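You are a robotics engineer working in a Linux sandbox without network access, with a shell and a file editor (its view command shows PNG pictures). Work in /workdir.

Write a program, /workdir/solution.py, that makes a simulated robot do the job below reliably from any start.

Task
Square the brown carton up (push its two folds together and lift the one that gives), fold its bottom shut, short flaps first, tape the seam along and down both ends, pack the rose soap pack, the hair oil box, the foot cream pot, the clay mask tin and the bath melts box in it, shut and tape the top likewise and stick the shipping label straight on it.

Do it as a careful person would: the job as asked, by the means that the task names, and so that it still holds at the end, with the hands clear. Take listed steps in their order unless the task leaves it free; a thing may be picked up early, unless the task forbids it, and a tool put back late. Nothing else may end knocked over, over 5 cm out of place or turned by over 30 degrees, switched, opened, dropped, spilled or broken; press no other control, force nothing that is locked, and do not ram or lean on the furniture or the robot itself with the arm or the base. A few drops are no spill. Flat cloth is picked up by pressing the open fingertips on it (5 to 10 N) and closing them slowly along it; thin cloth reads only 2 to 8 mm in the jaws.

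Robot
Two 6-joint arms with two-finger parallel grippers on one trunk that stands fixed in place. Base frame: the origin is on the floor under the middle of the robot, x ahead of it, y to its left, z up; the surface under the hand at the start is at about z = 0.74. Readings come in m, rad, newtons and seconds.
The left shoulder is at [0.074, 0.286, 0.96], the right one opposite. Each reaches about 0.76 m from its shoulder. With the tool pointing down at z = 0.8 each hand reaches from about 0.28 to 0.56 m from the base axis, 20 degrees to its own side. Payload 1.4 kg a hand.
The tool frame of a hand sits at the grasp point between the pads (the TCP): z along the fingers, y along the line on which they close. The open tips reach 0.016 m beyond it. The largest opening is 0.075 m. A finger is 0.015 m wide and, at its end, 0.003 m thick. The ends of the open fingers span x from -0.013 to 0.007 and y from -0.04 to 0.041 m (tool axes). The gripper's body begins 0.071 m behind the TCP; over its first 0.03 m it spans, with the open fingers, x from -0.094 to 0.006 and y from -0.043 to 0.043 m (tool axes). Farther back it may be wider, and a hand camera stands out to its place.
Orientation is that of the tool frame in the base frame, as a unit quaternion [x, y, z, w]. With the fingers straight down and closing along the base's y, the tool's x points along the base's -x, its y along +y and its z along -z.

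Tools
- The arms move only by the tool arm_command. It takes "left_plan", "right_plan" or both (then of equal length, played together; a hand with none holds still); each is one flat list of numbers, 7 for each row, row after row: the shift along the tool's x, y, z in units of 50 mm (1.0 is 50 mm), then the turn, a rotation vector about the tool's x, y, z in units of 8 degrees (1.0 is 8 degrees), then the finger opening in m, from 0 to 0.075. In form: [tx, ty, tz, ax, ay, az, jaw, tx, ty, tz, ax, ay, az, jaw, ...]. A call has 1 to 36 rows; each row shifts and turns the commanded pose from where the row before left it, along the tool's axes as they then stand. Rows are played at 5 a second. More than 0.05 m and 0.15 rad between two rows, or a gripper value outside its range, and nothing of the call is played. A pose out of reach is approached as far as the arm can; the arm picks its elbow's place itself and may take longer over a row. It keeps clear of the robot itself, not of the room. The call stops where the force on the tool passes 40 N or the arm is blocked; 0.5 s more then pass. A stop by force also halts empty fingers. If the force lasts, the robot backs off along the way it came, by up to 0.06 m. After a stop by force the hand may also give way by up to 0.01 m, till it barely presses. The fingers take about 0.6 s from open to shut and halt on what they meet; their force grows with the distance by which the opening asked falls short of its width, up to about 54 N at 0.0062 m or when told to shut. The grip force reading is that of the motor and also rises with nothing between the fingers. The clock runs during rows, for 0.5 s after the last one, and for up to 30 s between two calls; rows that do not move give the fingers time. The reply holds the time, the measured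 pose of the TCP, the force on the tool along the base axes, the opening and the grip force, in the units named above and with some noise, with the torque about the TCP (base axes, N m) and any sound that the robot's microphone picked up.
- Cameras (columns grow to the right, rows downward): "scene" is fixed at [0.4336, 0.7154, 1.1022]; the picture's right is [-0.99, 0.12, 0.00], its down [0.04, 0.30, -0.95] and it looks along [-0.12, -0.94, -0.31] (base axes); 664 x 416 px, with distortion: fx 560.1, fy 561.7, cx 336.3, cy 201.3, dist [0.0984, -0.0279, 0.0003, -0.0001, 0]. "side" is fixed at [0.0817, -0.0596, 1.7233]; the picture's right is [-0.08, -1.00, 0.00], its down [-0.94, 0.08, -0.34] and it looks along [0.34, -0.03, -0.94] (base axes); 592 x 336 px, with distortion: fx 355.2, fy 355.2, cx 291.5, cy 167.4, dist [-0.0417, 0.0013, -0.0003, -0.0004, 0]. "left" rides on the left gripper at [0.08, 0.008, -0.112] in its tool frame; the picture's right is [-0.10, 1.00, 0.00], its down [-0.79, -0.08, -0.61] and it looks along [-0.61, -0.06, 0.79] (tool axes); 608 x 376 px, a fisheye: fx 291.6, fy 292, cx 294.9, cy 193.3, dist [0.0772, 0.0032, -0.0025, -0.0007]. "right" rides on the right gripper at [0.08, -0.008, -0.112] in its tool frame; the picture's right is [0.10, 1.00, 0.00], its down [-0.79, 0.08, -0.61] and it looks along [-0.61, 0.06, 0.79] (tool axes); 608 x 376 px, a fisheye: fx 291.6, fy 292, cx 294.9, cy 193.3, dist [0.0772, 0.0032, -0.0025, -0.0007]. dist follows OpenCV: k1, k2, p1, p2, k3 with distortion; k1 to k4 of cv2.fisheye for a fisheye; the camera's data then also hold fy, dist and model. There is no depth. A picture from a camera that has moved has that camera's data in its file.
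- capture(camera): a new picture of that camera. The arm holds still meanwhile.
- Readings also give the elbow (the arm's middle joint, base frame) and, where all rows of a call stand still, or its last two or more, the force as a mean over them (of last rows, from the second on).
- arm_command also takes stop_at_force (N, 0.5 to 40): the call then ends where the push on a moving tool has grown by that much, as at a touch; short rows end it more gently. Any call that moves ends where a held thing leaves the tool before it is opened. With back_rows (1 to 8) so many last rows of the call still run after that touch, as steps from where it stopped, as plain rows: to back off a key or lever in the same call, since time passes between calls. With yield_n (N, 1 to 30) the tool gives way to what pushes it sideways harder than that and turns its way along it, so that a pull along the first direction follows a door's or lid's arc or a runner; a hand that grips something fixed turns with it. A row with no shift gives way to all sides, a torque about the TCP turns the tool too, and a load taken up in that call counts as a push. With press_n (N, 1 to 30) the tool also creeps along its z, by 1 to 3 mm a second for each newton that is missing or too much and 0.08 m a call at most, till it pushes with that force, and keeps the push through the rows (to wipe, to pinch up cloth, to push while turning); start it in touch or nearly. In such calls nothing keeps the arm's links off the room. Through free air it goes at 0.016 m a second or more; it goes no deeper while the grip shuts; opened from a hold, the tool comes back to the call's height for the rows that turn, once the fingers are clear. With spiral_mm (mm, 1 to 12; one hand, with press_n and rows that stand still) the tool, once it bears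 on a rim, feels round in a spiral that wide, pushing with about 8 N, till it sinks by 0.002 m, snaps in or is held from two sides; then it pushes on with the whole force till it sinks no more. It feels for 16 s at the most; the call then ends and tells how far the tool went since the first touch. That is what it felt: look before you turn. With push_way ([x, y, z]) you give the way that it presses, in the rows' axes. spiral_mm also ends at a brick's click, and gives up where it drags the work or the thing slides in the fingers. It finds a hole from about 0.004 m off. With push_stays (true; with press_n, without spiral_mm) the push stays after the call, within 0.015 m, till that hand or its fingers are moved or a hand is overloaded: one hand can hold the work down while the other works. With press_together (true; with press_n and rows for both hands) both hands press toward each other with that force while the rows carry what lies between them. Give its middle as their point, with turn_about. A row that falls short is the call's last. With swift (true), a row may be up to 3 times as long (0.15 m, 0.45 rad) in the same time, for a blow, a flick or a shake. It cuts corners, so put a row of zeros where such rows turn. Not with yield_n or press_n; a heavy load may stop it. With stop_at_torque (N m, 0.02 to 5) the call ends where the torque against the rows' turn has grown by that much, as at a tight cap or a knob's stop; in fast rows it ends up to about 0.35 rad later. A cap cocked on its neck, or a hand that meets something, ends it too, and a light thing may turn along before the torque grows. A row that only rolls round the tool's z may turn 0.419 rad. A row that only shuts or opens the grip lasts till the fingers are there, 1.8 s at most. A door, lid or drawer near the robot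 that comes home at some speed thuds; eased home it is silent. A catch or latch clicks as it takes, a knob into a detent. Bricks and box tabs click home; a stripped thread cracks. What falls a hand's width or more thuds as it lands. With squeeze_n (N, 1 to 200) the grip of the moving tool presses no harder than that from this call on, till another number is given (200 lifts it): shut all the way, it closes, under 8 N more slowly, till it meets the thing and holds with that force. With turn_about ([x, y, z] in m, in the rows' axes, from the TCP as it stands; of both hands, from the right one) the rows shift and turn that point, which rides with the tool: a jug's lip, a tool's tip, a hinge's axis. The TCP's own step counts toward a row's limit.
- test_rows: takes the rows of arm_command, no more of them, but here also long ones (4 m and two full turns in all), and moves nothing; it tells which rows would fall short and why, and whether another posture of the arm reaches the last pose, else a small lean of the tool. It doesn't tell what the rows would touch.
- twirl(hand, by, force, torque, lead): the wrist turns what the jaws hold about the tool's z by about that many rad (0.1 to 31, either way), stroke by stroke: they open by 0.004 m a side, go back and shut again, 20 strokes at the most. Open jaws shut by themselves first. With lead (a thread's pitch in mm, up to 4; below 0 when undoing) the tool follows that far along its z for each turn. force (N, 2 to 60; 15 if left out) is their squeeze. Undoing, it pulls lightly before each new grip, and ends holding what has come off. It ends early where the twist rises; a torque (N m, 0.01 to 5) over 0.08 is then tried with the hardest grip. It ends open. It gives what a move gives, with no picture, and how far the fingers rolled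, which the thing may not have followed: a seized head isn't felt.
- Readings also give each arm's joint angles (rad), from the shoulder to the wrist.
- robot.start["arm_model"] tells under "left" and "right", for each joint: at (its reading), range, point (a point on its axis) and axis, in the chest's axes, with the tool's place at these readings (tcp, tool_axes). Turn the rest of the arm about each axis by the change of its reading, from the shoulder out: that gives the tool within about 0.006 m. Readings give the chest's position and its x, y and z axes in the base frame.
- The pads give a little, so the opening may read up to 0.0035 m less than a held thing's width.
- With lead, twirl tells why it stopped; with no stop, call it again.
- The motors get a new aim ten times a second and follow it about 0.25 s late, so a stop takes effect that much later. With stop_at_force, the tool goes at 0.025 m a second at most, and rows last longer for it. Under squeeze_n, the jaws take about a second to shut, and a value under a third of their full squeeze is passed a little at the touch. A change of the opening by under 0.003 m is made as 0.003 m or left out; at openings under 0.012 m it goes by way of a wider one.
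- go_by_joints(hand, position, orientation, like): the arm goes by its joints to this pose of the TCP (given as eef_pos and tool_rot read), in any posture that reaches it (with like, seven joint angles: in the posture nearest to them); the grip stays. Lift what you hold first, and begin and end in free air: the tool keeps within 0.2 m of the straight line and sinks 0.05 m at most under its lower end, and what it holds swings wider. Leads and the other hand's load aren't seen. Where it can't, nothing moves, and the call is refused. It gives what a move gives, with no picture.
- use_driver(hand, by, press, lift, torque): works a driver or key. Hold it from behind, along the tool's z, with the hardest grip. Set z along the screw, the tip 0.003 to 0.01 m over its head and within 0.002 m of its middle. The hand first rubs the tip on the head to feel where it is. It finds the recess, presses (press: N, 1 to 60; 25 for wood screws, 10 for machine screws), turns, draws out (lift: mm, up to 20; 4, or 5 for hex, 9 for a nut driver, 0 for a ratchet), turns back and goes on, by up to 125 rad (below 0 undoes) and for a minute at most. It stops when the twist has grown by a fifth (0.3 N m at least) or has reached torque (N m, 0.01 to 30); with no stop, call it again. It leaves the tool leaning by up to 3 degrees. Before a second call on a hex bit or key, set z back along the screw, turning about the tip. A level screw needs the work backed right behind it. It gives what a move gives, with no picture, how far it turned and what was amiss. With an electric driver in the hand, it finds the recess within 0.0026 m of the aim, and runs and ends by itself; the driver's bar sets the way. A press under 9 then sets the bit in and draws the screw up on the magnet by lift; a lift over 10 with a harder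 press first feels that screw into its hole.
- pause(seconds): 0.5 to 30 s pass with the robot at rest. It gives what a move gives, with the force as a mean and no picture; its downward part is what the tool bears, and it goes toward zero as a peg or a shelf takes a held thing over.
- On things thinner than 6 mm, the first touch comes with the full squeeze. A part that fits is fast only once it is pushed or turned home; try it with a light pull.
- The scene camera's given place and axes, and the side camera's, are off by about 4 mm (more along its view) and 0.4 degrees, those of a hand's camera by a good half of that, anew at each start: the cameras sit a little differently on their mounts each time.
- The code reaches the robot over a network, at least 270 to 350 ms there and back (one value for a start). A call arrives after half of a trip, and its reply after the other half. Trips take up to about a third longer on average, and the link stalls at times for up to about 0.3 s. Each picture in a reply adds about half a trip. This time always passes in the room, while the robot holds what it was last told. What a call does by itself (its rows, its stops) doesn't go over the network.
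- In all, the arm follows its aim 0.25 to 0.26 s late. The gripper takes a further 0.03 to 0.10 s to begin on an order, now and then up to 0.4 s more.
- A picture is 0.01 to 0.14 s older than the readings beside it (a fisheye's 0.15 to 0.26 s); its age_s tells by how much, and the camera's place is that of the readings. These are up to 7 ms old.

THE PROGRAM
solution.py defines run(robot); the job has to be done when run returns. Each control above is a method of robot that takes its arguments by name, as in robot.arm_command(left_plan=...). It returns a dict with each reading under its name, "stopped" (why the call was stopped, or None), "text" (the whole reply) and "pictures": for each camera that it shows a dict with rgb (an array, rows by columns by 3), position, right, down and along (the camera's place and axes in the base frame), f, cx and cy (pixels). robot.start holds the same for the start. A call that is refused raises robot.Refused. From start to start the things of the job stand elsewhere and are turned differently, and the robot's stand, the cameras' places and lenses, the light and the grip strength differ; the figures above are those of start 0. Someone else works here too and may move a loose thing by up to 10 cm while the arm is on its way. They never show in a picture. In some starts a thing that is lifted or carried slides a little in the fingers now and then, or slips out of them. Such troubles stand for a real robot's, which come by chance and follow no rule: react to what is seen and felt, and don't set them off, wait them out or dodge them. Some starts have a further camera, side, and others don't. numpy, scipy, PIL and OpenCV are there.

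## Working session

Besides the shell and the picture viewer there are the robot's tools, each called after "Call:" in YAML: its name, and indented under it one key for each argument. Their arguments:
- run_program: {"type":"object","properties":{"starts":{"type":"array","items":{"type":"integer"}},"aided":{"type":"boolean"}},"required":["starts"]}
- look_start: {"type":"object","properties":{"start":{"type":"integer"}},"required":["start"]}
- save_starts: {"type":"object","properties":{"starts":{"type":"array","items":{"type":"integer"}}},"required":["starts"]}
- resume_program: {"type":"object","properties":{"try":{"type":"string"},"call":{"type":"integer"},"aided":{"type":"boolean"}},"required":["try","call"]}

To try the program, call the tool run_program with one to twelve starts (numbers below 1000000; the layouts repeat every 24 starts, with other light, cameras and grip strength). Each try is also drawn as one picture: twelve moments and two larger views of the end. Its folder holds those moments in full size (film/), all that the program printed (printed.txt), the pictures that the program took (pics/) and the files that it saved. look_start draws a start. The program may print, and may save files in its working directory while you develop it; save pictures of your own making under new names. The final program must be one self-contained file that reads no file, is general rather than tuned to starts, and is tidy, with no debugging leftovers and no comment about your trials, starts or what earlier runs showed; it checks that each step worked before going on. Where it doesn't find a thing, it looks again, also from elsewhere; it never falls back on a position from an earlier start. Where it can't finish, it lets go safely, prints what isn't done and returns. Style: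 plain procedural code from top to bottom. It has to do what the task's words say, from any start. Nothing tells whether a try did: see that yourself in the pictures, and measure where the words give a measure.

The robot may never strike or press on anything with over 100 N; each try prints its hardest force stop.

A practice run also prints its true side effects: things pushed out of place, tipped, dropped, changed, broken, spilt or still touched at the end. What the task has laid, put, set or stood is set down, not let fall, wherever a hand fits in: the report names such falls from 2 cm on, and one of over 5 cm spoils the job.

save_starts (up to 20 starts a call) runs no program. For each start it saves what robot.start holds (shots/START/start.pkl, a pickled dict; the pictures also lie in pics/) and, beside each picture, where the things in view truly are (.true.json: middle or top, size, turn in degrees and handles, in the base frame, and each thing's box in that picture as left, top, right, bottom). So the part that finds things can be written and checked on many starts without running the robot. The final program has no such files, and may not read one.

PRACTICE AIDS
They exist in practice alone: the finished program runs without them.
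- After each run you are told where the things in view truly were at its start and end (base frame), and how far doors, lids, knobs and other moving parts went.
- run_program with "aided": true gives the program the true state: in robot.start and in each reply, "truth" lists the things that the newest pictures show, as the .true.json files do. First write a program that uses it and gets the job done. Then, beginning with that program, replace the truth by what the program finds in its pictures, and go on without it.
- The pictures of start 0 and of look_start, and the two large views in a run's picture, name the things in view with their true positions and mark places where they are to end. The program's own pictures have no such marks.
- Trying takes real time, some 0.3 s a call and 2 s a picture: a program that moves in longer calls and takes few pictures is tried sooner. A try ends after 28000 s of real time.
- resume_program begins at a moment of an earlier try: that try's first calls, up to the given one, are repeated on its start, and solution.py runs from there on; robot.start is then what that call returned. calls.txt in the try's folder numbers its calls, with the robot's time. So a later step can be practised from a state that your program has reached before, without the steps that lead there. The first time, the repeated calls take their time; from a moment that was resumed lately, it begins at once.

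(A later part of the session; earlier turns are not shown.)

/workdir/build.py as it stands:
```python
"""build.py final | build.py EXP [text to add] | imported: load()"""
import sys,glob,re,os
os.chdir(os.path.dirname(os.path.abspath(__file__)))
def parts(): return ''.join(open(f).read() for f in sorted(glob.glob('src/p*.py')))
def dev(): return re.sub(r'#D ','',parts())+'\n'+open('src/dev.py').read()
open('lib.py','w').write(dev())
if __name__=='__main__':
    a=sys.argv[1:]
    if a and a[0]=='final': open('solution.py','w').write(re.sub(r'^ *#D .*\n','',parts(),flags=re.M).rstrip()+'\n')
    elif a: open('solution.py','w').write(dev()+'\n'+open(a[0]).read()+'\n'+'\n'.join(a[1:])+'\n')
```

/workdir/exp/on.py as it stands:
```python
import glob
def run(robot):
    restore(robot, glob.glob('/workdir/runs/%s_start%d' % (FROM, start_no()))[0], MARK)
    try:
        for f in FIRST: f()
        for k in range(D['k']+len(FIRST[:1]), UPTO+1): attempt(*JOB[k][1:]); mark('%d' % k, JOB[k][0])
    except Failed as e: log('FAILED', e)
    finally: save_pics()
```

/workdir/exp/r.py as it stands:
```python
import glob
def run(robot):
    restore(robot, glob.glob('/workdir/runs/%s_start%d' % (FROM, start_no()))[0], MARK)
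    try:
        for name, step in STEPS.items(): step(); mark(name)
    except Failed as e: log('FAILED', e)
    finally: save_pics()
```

Call:
run_program:
  starts: [0,3,4,6,13,17,20,22]
  aided: true

```text
start 0: the program ran to its end; ended at 513 s after 213 calls; force stops 0; side effects: none; picture: runs/082_start0/film.png
truly, at the start (base frame, m): brown carton middle [0.355, -0.184, 0.742], turned -65.0 degrees; rose soap pack middle [0.277, 0.166, 0.754], turned -105.0 degrees; brown carton inside top [0.316, -0.201, 0.818], turned -65.0 degrees; hair oil box middle [0.352, 0.128, 0.757], turned -99.0 degrees; foot cream pot middle [0.267, -0.01, 0.759], turned 115.0 degrees; clay mask tin middle [0.46, -0.009, 0.754], turned 36.0 degrees; bath melts box middle [0.569, -0.179, 0.758], turned -163.0 degrees; shipping label middle [0.459, 0.178, 0.815], turned -87.0 degrees; brown carton left wall middle [0.342, -0.156, 0.748], turned to 2.0 degrees (shut 90.0, open 0.0); brown carton left bottom flap middle [0.267, -0.191, 0.748], turned to 0.0 degrees (shut 90.0, open 0.0); brown carton front bottom flap middle [0.276, -0.22, 0.742], turned to 0.0 degrees (shut 90.0, open 0.0); brown carton left top flap middle [0.417, -0.122, 0.748], turned to 0.0 degrees (shut 90.0, open 0.0); brown carton back wall middle [0.418, -0.32, 0.751], turned to 178.0 degrees (shut 90.0, open 0.0); brown carton front top flap middle [0.433, -0.147, 0.742], turned to 0.0 degrees (shut 90.0, open 0.0); brown carton back bottom flap middle [0.339, -0.356, 0.751], turned to 0.0 degrees (shut 90.0, open 0.0); brown carton back top flap middle [0.496, -0.283, 0.751], turned to 0.0 degrees (shut 90.0, open 0.0)
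truly, at the end (base frame, m): brown carton middle [0.331, -0.128, 0.742], turned -64.0 degrees; rose soap pack middle [0.277, 0.166, 0.754], turned -105.0 degrees; brown carton inside top [0.293, -0.146, 0.818], turned -64.0 degrees; hair oil box middle [0.352, 0.128, 0.757], turned -99.0 degrees; foot cream pot middle [0.266, -0.01, 0.759], turned 115.0 degrees; clay mask tin middle [0.46, -0.009, 0.754], turned 36.0 degrees; bath melts box middle [0.569, -0.179, 0.758], turned -163.0 degrees; shipping label middle [0.459, 0.178, 0.815], turned -87.0 degrees; brown carton back bottom flap middle [0.315, -0.294, 0.792], turned to 0.0 degrees (shut 90.0, open 0.0); brown carton right bottom flap middle [0.333, -0.323, 0.765], turned to -0.0 degrees (shut 90.0, open 0.0); purple face cloth middle [0.302, 0.384, 0.768], its own corners [[0.325, 0.497, 0.743], [0.361, 0.38, 0.745], [0.268, 0.27, 0.743], [0.366, 0.402, 0.786]], 21% lying open; brown carton back wall middle [0.393, -0.256, 0.792], turned to 161.8 degrees (shut 90.0, open 0.0); teal tape gun middle [0.405, -0.524, 0.769], turned 19.0 degrees; brown carton front bottom flap middle [0.253, -0.165, 0.742], turned to 0.0 degrees (shut 90.0, open 0.0); brown carton back top flap middle [0.47, -0.219, 0.792], turned to 0.0 degrees (shut 90.0, open 0.0); brown carton left bottom flap middle [0.242, -0.133, 0.769], turned to 0.0 degrees (shut 90.0, open 0.0)
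truly, parts that move: brown carton left wall turns from 90 (shut) to 0 (open) degrees: 2 at the start, 2 to 35.5 on the way, 18.2 at the end; brown carton left bottom flap turns from 90 (shut) to 0 (open) degrees: 0 at the start, 0 to 0 on the way, 0 at the end; brown carton front bottom flap turns from 90 (shut) to 0 (open) degrees: 0 at the start, 0 to 0 on the way, 0 at the end; brown carton left top flap turns from 90 (shut) to 0 (open) degrees: 0 at the start, 0 to 0 on the way, 0 at the end; brown carton back wall turns from 90 (shut) to 0 (open) degrees: 178 at the start, 144.5 to 178 on the way, 161.8 at the end; brown carton front top flap turns from 90 (shut) to 0 (open) degrees: 0 at the start, 0 to 0 on the way, 0 at the end; brown carton back bottom flap turns from 90 (shut) to 0 (open) degrees: 0 at the start, 0 to 0 on the way, 0 at the end; brown carton back top flap turns from 90 (shut) to 0 (open) degrees: 0 at the start, 0 to 0 on the way, 0 at the end
Trouble: the carton is not seen.
Trouble: the carton is not seen.
Trouble: the carton is not seen.
Not done: square the carton up, fold the short bottom flaps, fold the long bottom flaps, tape the bottom, turn the carton over, open its top, pack the rose soap pack, pack the hair oil box, pack the foot cream pot, pack the clay mask tin, pack the bath melts box, fold the short top flaps, fold the long top flaps, tape the top, stick the label on, put the tape gun back, draw the hands back.

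start 3: the program ran to its end; ended at 341 s after 141 calls; force stops 0; side effects: none; picture: runs/082_start3/film.png
truly, at the start (base frame, m): brown carton middle [0.375, -0.105, 0.742], turned -90.0 degrees; rose soap pack middle [0.257, 0.204, 0.754], turned 66.0 degrees; brown carton inside top [0.333, -0.105, 0.818], turned -90.0 degrees; hair oil box middle [0.394, 0.24, 0.757], turned -119.0 degrees; foot cream pot middle [0.347, 0.14, 0.759], turned 87.0 degrees; clay mask tin middle [0.451, 0.057, 0.754], turned 37.0 degrees; bath melts box middle [0.544, 0.042, 0.758], turned -46.0 degrees; shipping label middle [0.522, 0.182, 0.815], turned -78.0 degrees; purple face cloth middle [0.302, 0.435, 0.768], its own corners [[0.325, 0.547, 0.743], [0.36, 0.43, 0.745], [0.268, 0.32, 0.743], [0.366, 0.452, 0.786]], 21% lying open; brown carton left bottom flap middle [0.293, -0.075, 0.748], turned to 0.0 degrees (shut 90.0, open 0.0); brown carton front bottom flap middle [0.289, -0.105, 0.742], turned to 0.0 degrees (shut 90.0, open 0.0); brown carton left wall middle [0.375, -0.075, 0.748], turned to 2.0 degrees (shut 90.0, open 0.0); brown carton back bottom flap middle [0.289, -0.255, 0.751], turned to 0.0 degrees (shut 90.0, open 0.0); brown carton left top flap middle [0.457, -0.075, 0.748], turned to 0.0 degrees (shut 90.0, open 0.0); brown carton back wall middle [0.375, -0.255, 0.751], turned to 178.0 degrees (shut 90.0, open 0.0); brown carton front top flap middle [0.461, -0.105, 0.742], turned to 0.0 degrees (shut 90.0, open 0.0)
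truly, at the end (base frame, m): brown carton middle [0.38, 0.002, 0.762], turned -90.0 degrees; rose soap pack middle [0.257, 0.204, 0.754], turned 66.0 degrees; brown carton inside top [0.338, -0.013, 0.837], turned -90.0 degrees; hair oil box middle [0.394, 0.24, 0.757], turned -119.0 degrees; foot cream pot middle [0.347, 0.14, 0.759], turned 87.0 degrees; clay mask tin middle [0.452, 0.069, 0.754], turned 39.0 degrees; bath melts box middle [0.544, 0.042, 0.758], turned -46.0 degrees; shipping label middle [0.522, 0.182, 0.815], turned -78.0 degrees; purple face cloth middle [0.302, 0.435, 0.768], its own corners [[0.325, 0.547, 0.743], [0.36, 0.43, 0.745], [0.268, 0.32, 0.743], [0.366, 0.452, 0.786]], 21% lying open; teal tape gun middle [0.408, -0.442, 0.769], turned 15.0 degrees; brown carton back bottom flap middle [0.295, -0.146, 0.795], turned to 0.1 degrees (shut 90.0, open 0.0); brown carton right bottom flap middle [0.299, -0.176, 0.757], turned to 0.1 degrees (shut 90.0, open 0.0); sponge middle [0.28, -0.75, 0.856]; brown carton back wall middle [0.381, -0.146, 0.795], turned to 157.5 degrees (shut 90.0, open 0.0); brown carton right wall middle [0.381, -0.176, 0.757], turned to 22.5 degrees (shut 90.0, open 0.0); blue sleep shorts middle [0.557, 0.406, 0.772], its own corners (two of the hem, then the upper outer ends) [[0.605, 0.366, 0.741], [0.585, 0.476, 0.741], [0.608, 0.493, 0.766], [0.648, 0.363, 0.745]], the middle of its top edge [0.565, 0.491, 0.785], 19% lying open
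truly, parts that move: brown carton left bottom flap turns from 90 (shut) to 0 (open) degrees: 0 at the start, 0 to 0 on the way, 0 at the end; brown carton front bottom flap turns from 90 (shut) to 0 (open) degrees: 0 at the start, 0 to 0.1 on the way, 0.1 at the end; brown carton left wall turns from 90 (shut) to 0 (open) degrees: 2 at the start, 2 to 72.1 on the way, 22.5 at the end; brown carton back bottom flap turns from 90 (shut) to 0 (open) degrees: 0 at the start, 0 to 0.1 on the way, 0.1 at the end; brown carton left top flap turns from 90 (shut) to 0 (open) degrees: 0 at the start, 0 to 0.1 on the way, 0.1 at the end; brown carton back wall turns from 90 (shut) to 0 (open) degrees: 178 at the start, 107.9 to 178 on the way, 157.5 at the end; brown carton front top flap turns from 90 (shut) to 0 (open) degrees: 0 at the start, 0 to 0.2 on the way, 0.2 at the end; brown carton back top flap turns from 90 (shut) to 0 (open) degrees: 0 at the start, 0 to 0.1 on the way, 0.1 at the end
Trouble: the carton is not seen.
Not done: square the carton up, fold the short bottom flaps, fold the long bottom flaps, tape the bottom, turn the carton over, open its top, pack the rose soap pack, pack the hair oil box, pack the foot cream pot, pack the clay mask tin, pack the bath melts box, fold the short top flaps, fold the long top flaps, tape the top, stick the label on, put the tape gun back, draw the hands back.

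start 4: the program ran to its end; ended at 545 s after 237 calls; force stops 0; side effects: none; picture: runs/082_start4/film.png
truly, at the start (base frame, m): brown carton middle [0.425, -0.255, 0.742], turned -90.0 degrees; rose soap pack middle [0.322, 0.071, 0.754], turned 162.0 degrees; brown carton inside top [0.383, -0.255, 0.818], turned -90.0 degrees; hair oil box middle [0.45, 0.06, 0.757], turned 96.0 degrees; foot cream pot middle [0.307, -0.035, 0.759], turned 71.0 degrees; clay mask tin middle [0.439, -0.099, 0.754], turned 64.0 degrees; bath melts box middle [0.675, -0.049, 0.758], turned -158.0 degrees; shipping label middle [0.54, 0.015, 0.815], turned -90.0 degrees; brown carton left bottom flap middle [0.343, -0.225, 0.748], turned to 0.0 degrees (shut 90.0, open 0.0); brown carton front bottom flap middle [0.339, -0.255, 0.742], turned to 0.0 degrees (shut 90.0, open 0.0); purple face cloth middle [0.352, 0.284, 0.768], its own corners [[0.375, 0.397, 0.743], [0.411, 0.28, 0.745], [0.318, 0.17, 0.743], [0.416, 0.302, 0.786]], 21% lying open; brown carton left wall middle [0.425, -0.225, 0.748], turned to 2.0 degrees (shut 90.0, open 0.0); brown carton back bottom flap middle [0.339, -0.405, 0.751], turned to 0.0 degrees (shut 90.0, open 0.0); brown carton right bottom flap middle [0.343, -0.435, 0.744], turned to -0.0 degrees (shut 90.0, open 0.0); brown carton back wall middle [0.425, -0.405, 0.751], turned to 178.0 degrees (shut 90.0, open 0.0); brown carton left top flap middle [0.507, -0.225, 0.748], turned to 0.0 degrees (shut 90.0, open 0.0)
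truly, at the end (base frame, m): brown carton middle [0.399, -0.24, 0.742], turned -81.0 degrees; rose soap pack middle [0.322, 0.071, 0.754], turned 162.0 degrees; brown carton inside top [0.357, -0.247, 0.818], turned -81.0 degrees; hair oil box middle [0.45, 0.06, 0.757], turned 96.0 degrees; foot cream pot middle [0.307, -0.035, 0.759], turned 71.0 degrees; clay mask tin middle [0.439, -0.099, 0.754], turned 64.0 degrees; bath melts box middle [0.618, -0.105, 0.758], turned -159.0 degrees; shipping label middle [0.54, 0.015, 0.815], turned -90.0 degrees; brown carton back bottom flap middle [0.338, -0.401, 0.765], turned to 0.0 degrees (shut 90.0, open 0.0); brown carton right bottom flap middle [0.346, -0.431, 0.752], turned to -0.0 degrees (shut 90.0, open 0.0); purple face cloth middle [0.352, 0.284, 0.768], its own corners [[0.375, 0.397, 0.743], [0.411, 0.28, 0.745], [0.318, 0.17, 0.743], [0.416, 0.302, 0.786]], 21% lying open; brown carton back wall middle [0.423, -0.387, 0.765], turned to 172.5 degrees (shut 90.0, open 0.0); brown carton right wall middle [0.428, -0.418, 0.752], turned to 7.5 degrees (shut 90.0, open 0.0); brown carton front bottom flap middle [0.314, -0.254, 0.742], turned to 0.1 degrees (shut 90.0, open 0.0); brown carton left bottom flap middle [0.313, -0.223, 0.755], turned to 0.0 degrees (shut 90.0, open 0.0); brown carton left wall middle [0.394, -0.21, 0.755], turned to 7.5 degrees (shut 90.0, open 0.0)
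truly, parts that move: brown carton left bottom flap turns from 90 (shut) to 0 (open) degrees: 0 at the start, 0 to 0 on the way, 0 at the end; brown carton front bottom flap turns from 90 (shut) to 0 (open) degrees: 0 at the start, 0 to 0.1 on the way, 0.1 at the end; brown carton left wall turns from 90 (shut) to 0 (open) degrees: 2 at the start, 2 to 36.8 on the way, 7.5 at the end; brown carton back bottom flap turns from 90 (shut) to 0 (open) degrees: 0 at the start, 0 to 0 on the way, 0 at the end; brown carton right bottom flap turns from 90 (shut) to 0 (open) degrees: -0 at the start, -0 to -0 on the way, -0 at the end; brown carton back wall turns from 90 (shut) to 0 (open) degrees: 178 at the start, 143.2 to 178 on the way, 172.5 at the end; brown carton left top flap turns from 90 (shut) to 0 (open) degrees: 0 at the start, 0 to 0 on the way, 0 at the end; brown carton front top flap turns from 90 (shut) to 0 (open) degrees: 0 at the start, 0 to 0 on the way, 0 at the end
Trouble: the carton is not seen.
Trouble: the carton is not seen.
Trouble: the carton is not seen.
Not done: square the carton up, fold the short bottom flaps, fold the long bottom flaps, tape the bottom, turn the carton over, open its top, pack the rose soap pack, pack the hair oil box, pack the foot cream pot, pack the clay mask tin, pack the bath melts box, fold the short top flaps, fold the long top flaps, tape the top, stick the label on, put the tape gun back, draw the hands back.

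start 6: the program ran to its end; ended at 868 s after 462 calls; force stops 0; side effects: none; picture: runs/082_start6/film.png
truly, at the start (base frame, m): brown carton middle [0.525, -0.155, 0.742], turned -90.0 degrees; rose soap pack middle [0.443, 0.167, 0.754], turned 77.0 degrees; brown carton inside top [0.483, -0.155, 0.818], turned -90.0 degrees; hair oil box middle [0.535, 0.183, 0.757], turned 78.0 degrees; foot cream pot middle [0.4, -0.02, 0.759], turned -7.0 degrees; clay mask tin middle [0.543, 0.063, 0.754], turned 20.0 degrees; bath melts box middle [0.421, 0.079, 0.758], turned 4.0 degrees; shipping label middle [0.64, 0.115, 0.815], turned -90.0 degrees; purple face cloth middle [0.452, 0.385, 0.768], its own corners [[0.475, 0.497, 0.743], [0.511, 0.38, 0.745], [0.418, 0.271, 0.743], [0.516, 0.402, 0.786]], 21% lying open; brown carton left bottom flap middle [0.443, -0.125, 0.748], turned to 0.0 degrees (shut 90.0, open 0.0); brown carton front bottom flap middle [0.439, -0.155, 0.742], turned to 0.0 degrees (shut 90.0, open 0.0); brown carton back bottom flap middle [0.439, -0.305, 0.751], turned to 0.0 degrees (shut 90.0, open 0.0); brown carton left wall middle [0.525, -0.125, 0.748], turned to 2.0 degrees (shut 90.0, open 0.0); brown carton right bottom flap middle [0.443, -0.335, 0.744], turned to -0.0 degrees (shut 90.0, open 0.0); brown carton back wall middle [0.525, -0.305, 0.751], turned to 178.0 degrees (shut 90.0, open 0.0); brown carton left top flap middle [0.607, -0.125, 0.748], turned to 0.0 degrees (shut 90.0, open 0.0)
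truly, at the end (base frame, m): brown carton middle [0.431, -0.021, 0.878], turned -64.0 degrees; rose soap pack middle [0.443, 0.167, 0.754], turned 77.0 degrees; brown carton inside top [0.503, 0.006, 0.92], turned -64.0 degrees; hair oil box middle [0.559, 0.194, 0.757], turned 103.0 degrees; foot cream pot middle [0.396, -0.013, 0.759], turned -6.0 degrees; bath melts box middle [0.436, 0.097, 0.758], turned -8.0 degrees; shipping label middle [0.64, 0.115, 0.815], turned -90.0 degrees; purple face cloth middle [0.452, 0.385, 0.768], its own corners [[0.475, 0.497, 0.743], [0.511, 0.38, 0.745], [0.418, 0.271, 0.743], [0.516, 0.402, 0.786]], 21% lying open; brown carton left wall middle [0.455, 0.106, 0.895], turned to 88.9 degrees (shut 90.0, open 0.0); teal tape gun middle [0.535, -0.548, 0.769], turned 33.0 degrees; brown carton left top flap middle [0.45, 0.117, 0.813], turned to 1.0 degrees (shut 90.0, open 0.0); soap dish middle [0.1, -0.8, 0.852], turned -180.0 degrees; brown carton left bottom flap middle [0.474, 0.065, 0.933], turned to 89.8 degrees (shut 90.0, open 0.0); sponge middle [0.43, -0.8, 0.856]
truly, parts that move: brown carton left bottom flap turns from 90 (shut) to 0 (open) degrees: 0 at the start, 0 to 130.2 on the way, 89.8 at the end; brown carton front bottom flap turns from 90 (shut) to 0 (open) degrees: 0 at the start, -1.5 to 90.3 on the way, 90.1 at the end; brown carton back bottom flap turns from 90 (shut) to 0 (open) degrees: 0 at the start, -14.7 to 90.3 on the way, 89.7 at the end; brown carton left wall turns from 90 (shut) to 0 (open) degrees: 2 at the start, 2 to 107.1 on the way, 88.9 at the end; brown carton right bottom flap turns from 90 (shut) to 0 (open) degrees: -0 at the start, -0 to 113.4 on the way, 89.8 at the end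; brown carton back wall turns from 90 (shut) to 0 (open) degrees: 178 at the start, 45.3 to 178 on the way, 91.1 at the end; brown carton left top flap turns from 90 (shut) to 0 (open) degrees: 0 at the start, 0 to 1.7 on the way, 1 at the end; brown carton right wall turns from 90 (shut) to 0 (open) degrees: 2 at the start, 2 to 134.7 on the way, 88.9 at the end
Trouble: the tape does not hold the seam.
Trouble: the carton is not seen.
Not done: tape the bottom, turn the carton over, open its top, pack the rose soap pack, pack the hair oil box, pack the foot cream pot, pack the clay mask tin, pack the bath melts box, fold the short top flaps, fold the long top flaps, tape the top, stick the label on, put the tape gun back, draw the hands back.

start 13: the program ran to its end; ended at 494 s after 218 calls; force stops 0; side effects: none; picture: runs/082_start13/film.png
truly, at the start (base frame, m): brown carton middle [0.325, -0.255, 0.742], turned -90.0 degrees; rose soap pack middle [0.238, 0.093, 0.754], turned -129.0 degrees; brown carton inside top [0.283, -0.255, 0.818], turned -90.0 degrees; hair oil box middle [0.363, 0.101, 0.757], turned -93.0 degrees; foot cream pot middle [0.404, -0.108, 0.759], turned 154.0 degrees; clay mask tin middle [0.241, -0.004, 0.754], turned 39.0 degrees; bath melts box middle [0.582, -0.062, 0.758], turned -176.0 degrees; shipping label middle [0.44, 0.015, 0.815], turned -90.0 degrees; brown carton left wall middle [0.325, -0.225, 0.748], turned to 2.0 degrees (shut 90.0, open 0.0); purple face cloth middle [0.252, 0.284, 0.768], its own corners [[0.275, 0.397, 0.743], [0.311, 0.28, 0.745], [0.218, 0.17, 0.743], [0.316, 0.302, 0.786]], 21% lying open; brown carton left bottom flap middle [0.243, -0.225, 0.748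], turned to 0.0 degrees (shut 90.0, open 0.0); brown carton front bottom flap middle [0.239, -0.255, 0.742], turned to 0.0 degrees (shut 90.0, open 0.0); brown carton left top flap middle [0.407, -0.225, 0.748], turned to 0.0 degrees (shut 90.0, open 0.0); brown carton front top flap middle [0.411, -0.255, 0.742], turned to 0.0 degrees (shut 90.0, open 0.0); brown carton back wall middle [0.325, -0.405, 0.751], turned to 178.0 degrees (shut 90.0, open 0.0); brown carton back bottom flap middle [0.239, -0.405, 0.751], turned to 0.0 degrees (shut 90.0, open 0.0)
truly, at the end (base frame, m): brown carton middle [0.326, -0.243, 0.742], turned -89.0 degrees; rose soap pack middle [0.238, 0.093, 0.754], turned -129.0 degrees; brown carton inside top [0.283, -0.244, 0.818], turned -89.0 degrees; hair oil box middle [0.363, 0.101, 0.757], turned -93.0 degrees; foot cream pot middle [0.283, 0.172, 0.759], turned -86.0 degrees; clay mask tin middle [0.241, -0.004, 0.754], turned 39.0 degrees; bath melts box middle [0.337, -0.047, 0.758], turned -149.0 degrees; shipping label middle [0.44, 0.015, 0.815], turned -90.0 degrees; brown carton back bottom flap middle [0.242, -0.387, 0.793], turned to 0.0 degrees (shut 90.0, open 0.0); brown carton back wall middle [0.328, -0.386, 0.793], turned to 161.7 degrees (shut 90.0, open 0.0); brown carton right bottom flap middle [0.247, -0.422, 0.765], turned to -0.0 degrees (shut 90.0, open 0.0); brown carton right wall middle [0.329, -0.42, 0.765], turned to 18.3 degrees (shut 90.0, open 0.0); purple face cloth middle [0.25, 0.286, 0.767], its own corners [[0.275, 0.397, 0.743], [0.311, 0.28, 0.745], [0.218, 0.171, 0.743], [0.315, 0.301, 0.789]], 22% lying open; brown carton back top flap middle [0.415, -0.384, 0.793], turned to 0.0 degrees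 (shut 90.0, open 0.0); brown carton right top flap middle [0.411, -0.418, 0.765], turned to -0.0 degrees (shut 90.0, open 0.0); brown carton left bottom flap middle [0.242, -0.21, 0.769], turned to 0.0 degrees (shut 90.0, open 0.0)
truly, parts that move: brown carton left wall turns from 90 (shut) to 0 (open) degrees: 2 at the start, 2 to 35.4 on the way, 18.3 at the end; brown carton left bottom flap turns from 90 (shut) to 0 (open) degrees: 0 at the start, 0 to 0 on the way, 0 at the end; brown carton front bottom flap turns from 90 (shut) to 0 (open) degrees: 0 at the start, 0 to 0 on the way, 0 at the end; brown carton left top flap turns from 90 (shut) to 0 (open) degrees: 0 at the start, 0 to 0 on the way, 0 at the end; brown carton front top flap turns from 90 (shut) to 0 (open) degrees: 0 at the start, 0 to 0 on the way, 0 at the end; brown carton back wall turns from 90 (shut) to 0 (open) degrees: 178 at the start, 144.6 to 178 on the way, 161.7 at the end; brown carton back bottom flap turns from 90 (shut) to 0 (open) degrees: 0 at the start, 0 to 0 on the way, 0 at the end; brown carton back top flap turns from 90 (shut) to 0 (open) degrees: 0 at the start, 0 to 0 on the way, 0 at the end
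Trouble: the left arm is held up on its way.
Trouble: the carton is not seen.
Trouble: the carton is not seen.
Not done: square the carton up, fold the short bottom flaps, fold the long bottom flaps, tape the bottom, turn the carton over, open its top, pack the rose soap pack, pack the hair oil box, pack the foot cream pot, pack the clay mask tin, pack the bath melts box, fold the short top flaps, fold the long top flaps, tape the top, stick the label on, put the tape gun back, draw the hands back.

start 17: the program ran to its end; ended at 489 s after 214 calls; force stops 0; side effects: none; picture: runs/082_start17/film.png
truly, at the start (base frame, m): brown carton middle [0.311, -0.263, 0.742], turned -98.0 degrees; rose soap pack middle [0.304, -0.029, 0.754], turned -73.0 degrees; brown carton inside top [0.27, -0.257, 0.818], turned -98.0 degrees; hair oil box middle [0.368, 0.089, 0.757], turned -26.0 degrees; foot cream pot middle [0.221, 0.026, 0.759], turned 176.0 degrees; clay mask tin middle [0.366, -0.117, 0.754], turned -179.0 degrees; bath melts box middle [0.497, -0.186, 0.758], turned -1.0 degrees; shipping label middle [0.459, -0.049, 0.815], turned -106.0 degrees; brown carton left wall middle [0.316, -0.234, 0.748], turned to 2.0 degrees (shut 90.0, open 0.0); brown carton back wall middle [0.289, -0.412, 0.751], turned to 178.0 degrees (shut 90.0, open 0.0); brown carton front top flap middle [0.397, -0.276, 0.742], turned to 0.0 degrees (shut 90.0, open 0.0); brown carton left top flap middle [0.397, -0.246, 0.748], turned to 0.0 degrees (shut 90.0, open 0.0); brown carton back top flap middle [0.375, -0.424, 0.751], turned to 0.0 degrees (shut 90.0, open 0.0); brown carton front bottom flap middle [0.226, -0.251, 0.742], turned to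 0.0 degrees (shut 90.0, open 0.0); brown carton left bottom flap middle [0.234, -0.222, 0.748], turned to 0.0 degrees (shut 90.0, open 0.0); brown carton back bottom flap middle [0.204, -0.399, 0.751], turned to 0.0 degrees (shut 90.0, open 0.0)
truly, at the end (base frame, m): brown carton middle [0.31, -0.255, 0.742], turned -98.0 degrees; rose soap pack middle [0.304, -0.029, 0.754], turned -73.0 degrees; brown carton inside top [0.268, -0.249, 0.818], turned -98.0 degrees; hair oil box middle [0.368, 0.089, 0.757], turned -26.0 degrees; foot cream pot middle [0.221, 0.026, 0.759], turned 176.0 degrees; clay mask tin middle [0.254, 0.124, 0.754], turned -149.0 degrees; bath melts box middle [0.484, 0.128, 0.758], turned -58.0 degrees; shipping label middle [0.459, -0.049, 0.815], turned -106.0 degrees; brown carton back bottom flap middle [0.204, -0.39, 0.765], turned to 0.6 degrees (shut 90.0, open 0.0); brown carton back wall middle [0.29, -0.402, 0.766], turned to 172.3 degrees (shut 90.0, open 0.0); purple face cloth middle [0.252, 0.284, 0.768], its own corners [[0.275, 0.397, 0.743], [0.311, 0.28, 0.745], [0.218, 0.17, 0.743], [0.316, 0.302, 0.786]], 21% lying open; brown carton back top flap middle [0.375, -0.414, 0.766], turned to 0.0 degrees (shut 90.0, open 0.0); brown carton front bottom flap middle [0.225, -0.243, 0.742], turned to 0.0 degrees (shut 90.0, open 0.0); brown carton left bottom flap middle [0.233, -0.213, 0.756], turned to 0.0 degrees (shut 90.0, open 0.0); brown carton left wall middle [0.314, -0.224, 0.756], turned to 7.7 degrees (shut 90.0, open 0.0); teal tape gun middle [0.344, -0.632, 0.769], turned 8.0 degrees
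truly, parts that move: brown carton left wall turns from 90 (shut) to 0 (open) degrees: 2 at the start, 2 to 35.5 on the way, 7.7 at the end; brown carton back wall turns from 90 (shut) to 0 (open) degrees: 178 at the start, 144.5 to 178 on the way, 172.3 at the end; brown carton front top flap turns from 90 (shut) to 0 (open) degrees: 0 at the start, 0 to 0 on the way, 0 at the end; brown carton left top flap turns from 90 (shut) to 0 (open) degrees: 0 at the start, 0 to 0 on the way, 0 at the end; brown carton back top flap turns from 90 (shut) to 0 (open) degrees: 0 at the start, 0 to 0 on the way, 0 at the end; brown carton front bottom flap turns from 90 (shut) to 0 (open) degrees: 0 at the start, 0 to 0 on the way, 0 at the end; brown carton left bottom flap turns from 90 (shut) to 0 (open) degrees: 0 at the start, 0 to 0 on the way, 0 at the end; brown carton back bottom flap turns from 90 (shut) to 0 (open) degrees: 0 at the start, 0 to 0.6 on the way, 0.6 at the end
Trouble: the left arm is held up on its way.
Trouble: the carton is not seen.
Trouble: the carton is not seen.
Not done: square the carton up, fold the short bottom flaps, fold the long bottom flaps, tape the bottom, turn the carton over, open its top, pack the rose soap pack, pack the hair oil box, pack the foot cream pot, pack the clay mask tin, pack the bath melts box, fold the short top flaps, fold the long top flaps, tape the top, stick the label on, put the tape gun back, draw the hands back.

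start 20: the program ran to its end; ended at 756 s after 408 calls; force stops 9, the hardest at 66 N; side effects: none; picture: runs/082_start20/film.png
truly, at the start (base frame, m): brown carton middle [0.464, -0.145, 0.742], turned -70.0 degrees; rose soap pack middle [0.452, 0.07, 0.754], turned -65.0 degrees; brown carton inside top [0.424, -0.159, 0.818], turned -70.0 degrees; hair oil box middle [0.439, 0.172, 0.757], turned 12.0 degrees; foot cream pot middle [0.335, 0.149, 0.759], turned -119.0 degrees; clay mask tin middle [0.413, 0.253, 0.754], turned -99.0 degrees; bath melts box middle [0.601, 0.05, 0.758], turned 72.0 degrees; shipping label middle [0.571, 0.207, 0.815], turned -88.0 degrees; brown carton left bottom flap middle [0.376, -0.145, 0.748], turned to 0.0 degrees (shut 90.0, open 0.0); brown carton front bottom flap middle [0.383, -0.174, 0.742], turned to 0.0 degrees (shut 90.0, open 0.0); brown carton left wall middle [0.454, -0.116, 0.748], turned to 2.0 degrees (shut 90.0, open 0.0); label feeder middle [0.597, 0.208, 0.777], turned -88.0 degrees; purple face cloth middle [0.402, 0.435, 0.768], its own corners [[0.425, 0.547, 0.743], [0.46, 0.43, 0.745], [0.368, 0.321, 0.743], [0.466, 0.452, 0.786]], 21% lying open; brown carton back bottom flap middle [0.434, -0.315, 0.751], turned to 0.0 degrees (shut 90.0, open 0.0); brown carton left top flap middle [0.531, -0.088, 0.748], turned to 0.0 degrees (shut 90.0, open 0.0); brown carton front top flap middle [0.545, -0.115, 0.742], turned to 0.0 degrees (shut 90.0, open 0.0)
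truly, at the end (base frame, m): brown carton middle [0.342, -0.214, 0.864], turned -56.0 degrees; rose soap pack middle [0.452, 0.07, 0.754], turned -65.0 degrees; brown carton inside top [0.406, -0.171, 0.906], turned -56.0 degrees; hair oil box middle [0.439, 0.172, 0.757], turned 12.0 degrees; foot cream pot middle [0.335, 0.149, 0.759], turned -119.0 degrees; clay mask tin middle [0.413, 0.253, 0.754], turned -99.0 degrees; bath melts box middle [0.601, 0.05, 0.758], turned 72.0 degrees; shipping label middle [0.571, 0.207, 0.815], turned -88.0 degrees; brown carton front bottom flap middle [0.368, -0.197, 0.935], turned to 53.1 degrees (shut 90.0, open 0.0); brown carton right bottom flap middle [0.447, -0.23, 0.909], turned to 88.8 degrees (shut 90.0, open 0.0); brown carton right wall middle [0.468, -0.262, 0.864], turned to 87.5 degrees (shut 90.0, open 0.0); purple face cloth middle [0.402, 0.435, 0.768], its own corners [[0.425, 0.547, 0.743], [0.46, 0.43, 0.745], [0.368, 0.321, 0.743], [0.466, 0.452, 0.786]], 21% lying open; brown carton front top flap middle [0.343, -0.214, 0.778], turned to 0.7 degrees (shut 90.0, open 0.0); brown carton left bottom flap middle [0.368, -0.118, 0.909], turned to 88.8 degrees (shut 90.0, open 0.0); brown carton back bottom flap middle [0.448, -0.151, 0.935], turned to 53.1 degrees (shut 90.0, open 0.0); brown carton right top flap middle [0.467, -0.263, 0.782], turned to 0.1 degrees (shut 90.0, open 0.0)
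truly, parts that move: brown carton left bottom flap turns from 90 (shut) to 0 (open) degrees: 0 at the start, 0 to 126.3 on the way, 88.8 at the end; brown carton front bottom flap turns from 90 (shut) to 0 (open) degrees: 0 at the start, -1.5 to 90.3 on the way, 53.1 at the end; brown carton left wall turns from 90 (shut) to 0 (open) degrees: 2 at the start, 2 to 135 on the way, 87.5 at the end; brown carton back bottom flap turns from 90 (shut) to 0 (open) degrees: 0 at the start, -17.7 to 90.3 on the way, 53.1 at the end; brown carton left top flap turns from 90 (shut) to 0 (open) degrees: 0 at the start, 0 to 0 on the way, -0 at the end; brown carton front top flap turns from 90 (shut) to 0 (open) degrees: 0 at the start, 0 to 1.8 on the way, 0.7 at the end; brown carton back wall turns from 90 (shut) to 0 (open) degrees: 178 at the start, 45 to 178 on the way, 92.5 at the end; brown carton right bottom flap turns from 90 (shut) to 0 (open) degrees: -0 at the start, -0 to 127 on the way, 88.8 at the end
Trouble: the tape gun cannot be gripped.
Trouble: the tape gun cannot be gripped.
Trouble: the tape gun cannot be gripped.
Not done: tape the bottom, turn the carton over, open its top, pack the rose soap pack, pack the hair oil box, pack the foot cream pot, pack the clay mask tin, pack the bath melts box, fold the short top flaps, fold the long top flaps, tape the top, stick the label on, put the tape gun back, draw the hands back.

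start 22: the program ran to its end; ended at 574 s after 248 calls; force stops 0; side effects: none; picture: runs/082_start22/film.png
truly, at the start (base frame, m): brown carton middle [0.433, -0.277, 0.742], turned -79.0 degrees; rose soap pack middle [0.391, 0.014, 0.754], turned 91.0 degrees; brown carton inside top [0.392, -0.285, 0.818], turned -79.0 degrees; hair oil box middle [0.48, 0.063, 0.757], turned 90.0 degrees; foot cream pot middle [0.339, -0.07, 0.759], turned -80.0 degrees; clay mask tin middle [0.514, -0.079, 0.754], turned -90.0 degrees; bath melts box middle [0.6, -0.117, 0.758], turned -136.0 degrees; shipping label middle [0.547, 0.026, 0.815], turned -90.0 degrees; brown carton front bottom flap middle [0.349, -0.293, 0.742], turned to 0.0 degrees (shut 90.0, open 0.0); brown carton left bottom flap middle [0.347, -0.262, 0.748], turned to 0.0 degrees (shut 90.0, open 0.0); brown carton back bottom flap middle [0.376, -0.44, 0.751], turned to 0.0 degrees (shut 90.0, open 0.0); purple face cloth middle [0.402, 0.284, 0.768], its own corners [[0.425, 0.397, 0.743], [0.461, 0.28, 0.745], [0.368, 0.17, 0.743], [0.466, 0.302, 0.786]], 21% lying open; brown carton left wall middle [0.428, -0.247, 0.748], turned to 2.0 degrees (shut 90.0, open 0.0); brown carton right bottom flap middle [0.386, -0.469, 0.744], turned to -0.0 degrees (shut 90.0, open 0.0); brown carton back wall middle [0.461, -0.424, 0.751], turned to 178.0 degrees (shut 90.0, open 0.0); brown carton right wall middle [0.467, -0.454, 0.744], turned to 2.0 degrees (shut 90.0, open 0.0)
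truly, at the end (base frame, m): brown carton middle [0.435, -0.264, 0.742], turned -80.0 degrees; rose soap pack middle [0.391, 0.014, 0.754], turned 91.0 degrees; brown carton inside top [0.393, -0.271, 0.818], turned -80.0 degrees; hair oil box middle [0.501, 0.148, 0.757], turned 101.0 degrees; foot cream pot middle [0.339, -0.07, 0.759], turned -80.0 degrees; clay mask tin middle [0.4, 0.126, 0.754], turned -149.0 degrees; bath melts box middle [0.6, -0.117, 0.758], turned -136.0 degrees; shipping label middle [0.547, 0.026, 0.815], turned -90.0 degrees; brown carton back bottom flap middle [0.374, -0.419, 0.792], turned to 0.0 degrees (shut 90.0, open 0.0); brown carton right bottom flap middle [0.384, -0.452, 0.765], turned to -0.0 degrees (shut 90.0, open 0.0); brown carton back wall middle [0.459, -0.404, 0.792], turned to 162.1 degrees (shut 90.0, open 0.0); brown carton left bottom flap middle [0.348, -0.244, 0.769], turned to 0.0 degrees (shut 90.0, open 0.0); purple face cloth middle [0.403, 0.284, 0.768], its own corners [[0.425, 0.397, 0.743], [0.461, 0.28, 0.745], [0.368, 0.17, 0.743], [0.466, 0.302, 0.786]], 21% lying open; brown carton front bottom flap middle [0.35, -0.279, 0.742], turned to 0.0 degrees (shut 90.0, open 0.0); brown carton right wall middle [0.465, -0.438, 0.765], turned to 17.9 degrees (shut 90.0, open 0.0); brown carton left wall middle [0.429, -0.23, 0.769], turned to 17.9 degrees (shut 90.0, open 0.0)
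truly, parts that move: brown carton front bottom flap turns from 90 (shut) to 0 (open) degrees: 0 at the start, 0 to 0.1 on the way, 0 at the end; brown carton left bottom flap turns from 90 (shut) to 0 (open) degrees: 0 at the start, 0 to 0 on the way, 0 at the end; brown carton back bottom flap turns from 90 (shut) to 0 (open) degrees: 0 at the start, 0 to 0 on the way, 0 at the end; brown carton left wall turns from 90 (shut) to 0 (open) degrees: 2 at the start, 2 to 36.4 on the way, 17.9 at the end; brown carton right bottom flap turns from 90 (shut) to 0 (open) degrees: -0 at the start, -0 to -0 on the way, -0 at the end; brown carton back wall turns from 90 (shut) to 0 (open) degrees: 178 at the start, 143.6 to 178 on the way, 162.1 at the end; brown carton right wall turns from 90 (shut) to 0 (open) degrees: 2 at the start, 2 to 36.4 on the way, 17.9 at the end; brown carton left top flap turns from 90 (shut) to 0 (open) degrees: 0 at the start, 0 to 0 on the way, 0 at the end
Trouble: the carton is not seen.
Trouble: the carton is not seen.
Trouble: the carton is not seen.
Not done: square the carton up, fold the short bottom flaps, fold the long bottom flaps, tape the bottom, turn the carton over, open its top, pack the rose soap pack, pack the hair oil box, pack the foot cream pot, pack the clay mask tin, pack the bath melts box, fold the short top flaps, fold the long top flaps, tape the top, stick the label on, put the tape gun back, draw the hands back.
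```

```bash
cd /workdir; for d in runs/08[2-9]*; do echo "## $d"; grep "^==\|TROUBLE" $d/log.txt | sed 's/ at call / @/; s/ t=[0-9]*.*//; s/^== //' | tr '\n' ';' | cut -c1-700; echo; grep -A22 Traceback $d/printed.txt | tail -4; done
```

```text
## runs/082_start0
0 @61;1 @61;TROUBLE [124] the carton is not seen;TROUBLE [167] the carton is not seen;TROUBLE [210] the carton is not seen;

## runs/082_start13
0 @61;1 @97;TROUBLE [103] the left arm is held up on its way;TROUBLE [171] the carton is not seen;TROUBLE [215] the carton is not seen;

## runs/082_start17
0 @61;1 @95;TROUBLE [101] the left arm is held up on its way;TROUBLE [168] the carton is not seen;TROUBLE [211] the carton is not seen;

## runs/082_start20
0 @69;1 @69;2 @147;3 @206;4 @254;ready5 @280;TROUBLE [307] the tape gun cannot be gripped;ready5 @328;TROUBLE [355] the tape gun cannot be gripped;ready5 @376;TROUBLE [403] the tape gun cannot be gripped;

## runs/082_start22
0 @57;1 @93;TROUBLE [158] the carton is not seen;TROUBLE [201] the carton is not seen;TROUBLE [245] the carton is not seen;

## runs/082_start3
0 @61;1 @61;TROUBLE [124] the carton is not seen;

## runs/082_start4
0 @57;1 @69;TROUBLE [136] the carton is not seen;TROUBLE [185] the carton is not seen;TROUBLE [234] the carton is not seen;

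## runs/082_start6
0 @57;1 @57;2 @109;3 @169;4 @215;ready5 @242;TROUBLE [336] the tape does not hold the seam;ready5 @353;TROUBLE [435] the carton is not seen;
```

```bash
cd /workdir; ls; wc -l src/*.py; cat lg.sh; cat on.sh; cat r.sh
```

```text
__pycache__
ba.py
ba2.py
body.py
build.py
cal.py
crop.py
dev.py
ed.py
exp
fitter.py
gen_poses.py
geo.py
gunm.py
kin.py
last.sh
lg.sh
lib.py
model.py
off.py
on.sh
pics
r.sh
runs
sh2.py
sheet.py
shots
solution.py
src
start0
steps.py
tab.py
tmp
tools_m.py
    78 src/dev.py
   231 src/p1_base.py
   131 src/p2_world.py
   268 src/p3_motion.py
    85 src/p4_vision.py
   199 src/p5_fit.py
   131 src/p6_things.py
   145 src/p7_survey.py
   147 src/p8_track.py
   158 src/p9a_square.py
    74 src/p9b_stand.py
   222 src/p9c_shut.py
   228 src/p9d_tape.py
    34 src/p9e_turn.py
   349 src/p9f_pack.py
    88 src/p9g_label.py
    74 src/p9z_job.py
  2642 total
#!/bin/bash
# lg.sh NNN [grep -v pattern]
cd /workdir; for d in $(ls -d runs/$1*); do echo "## $d"; grep -v "] hardest press\|calibrate\|^found\|^travel\|STOPPED touch${2:+\|$2}" $d/log.txt | awk '/^     true/{sub(/^ +true/," T"); printf "%s",$0;next}{printf "\n%s",$0}' | tr -s ' ' | cut -c1-${W:-190} | tail -${N:-200}; echo; grep -A22 Traceback $d/printed.txt | tail -6; done
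#!/bin/bash
# on.sh FROM MARK UPTO [rest of the current step as a list of functions]
cd /workdir; python3 build.py exp/on.py "FROM='$1';MARK='$2';UPTO=$3;FIRST=[$4]"
#!/bin/bash
# r.sh FROM MARK "name=step,..."
cd /workdir; python3 build.py exp/r.py "FROM='$1';MARK='$2';STEPS=dict($3)"
```

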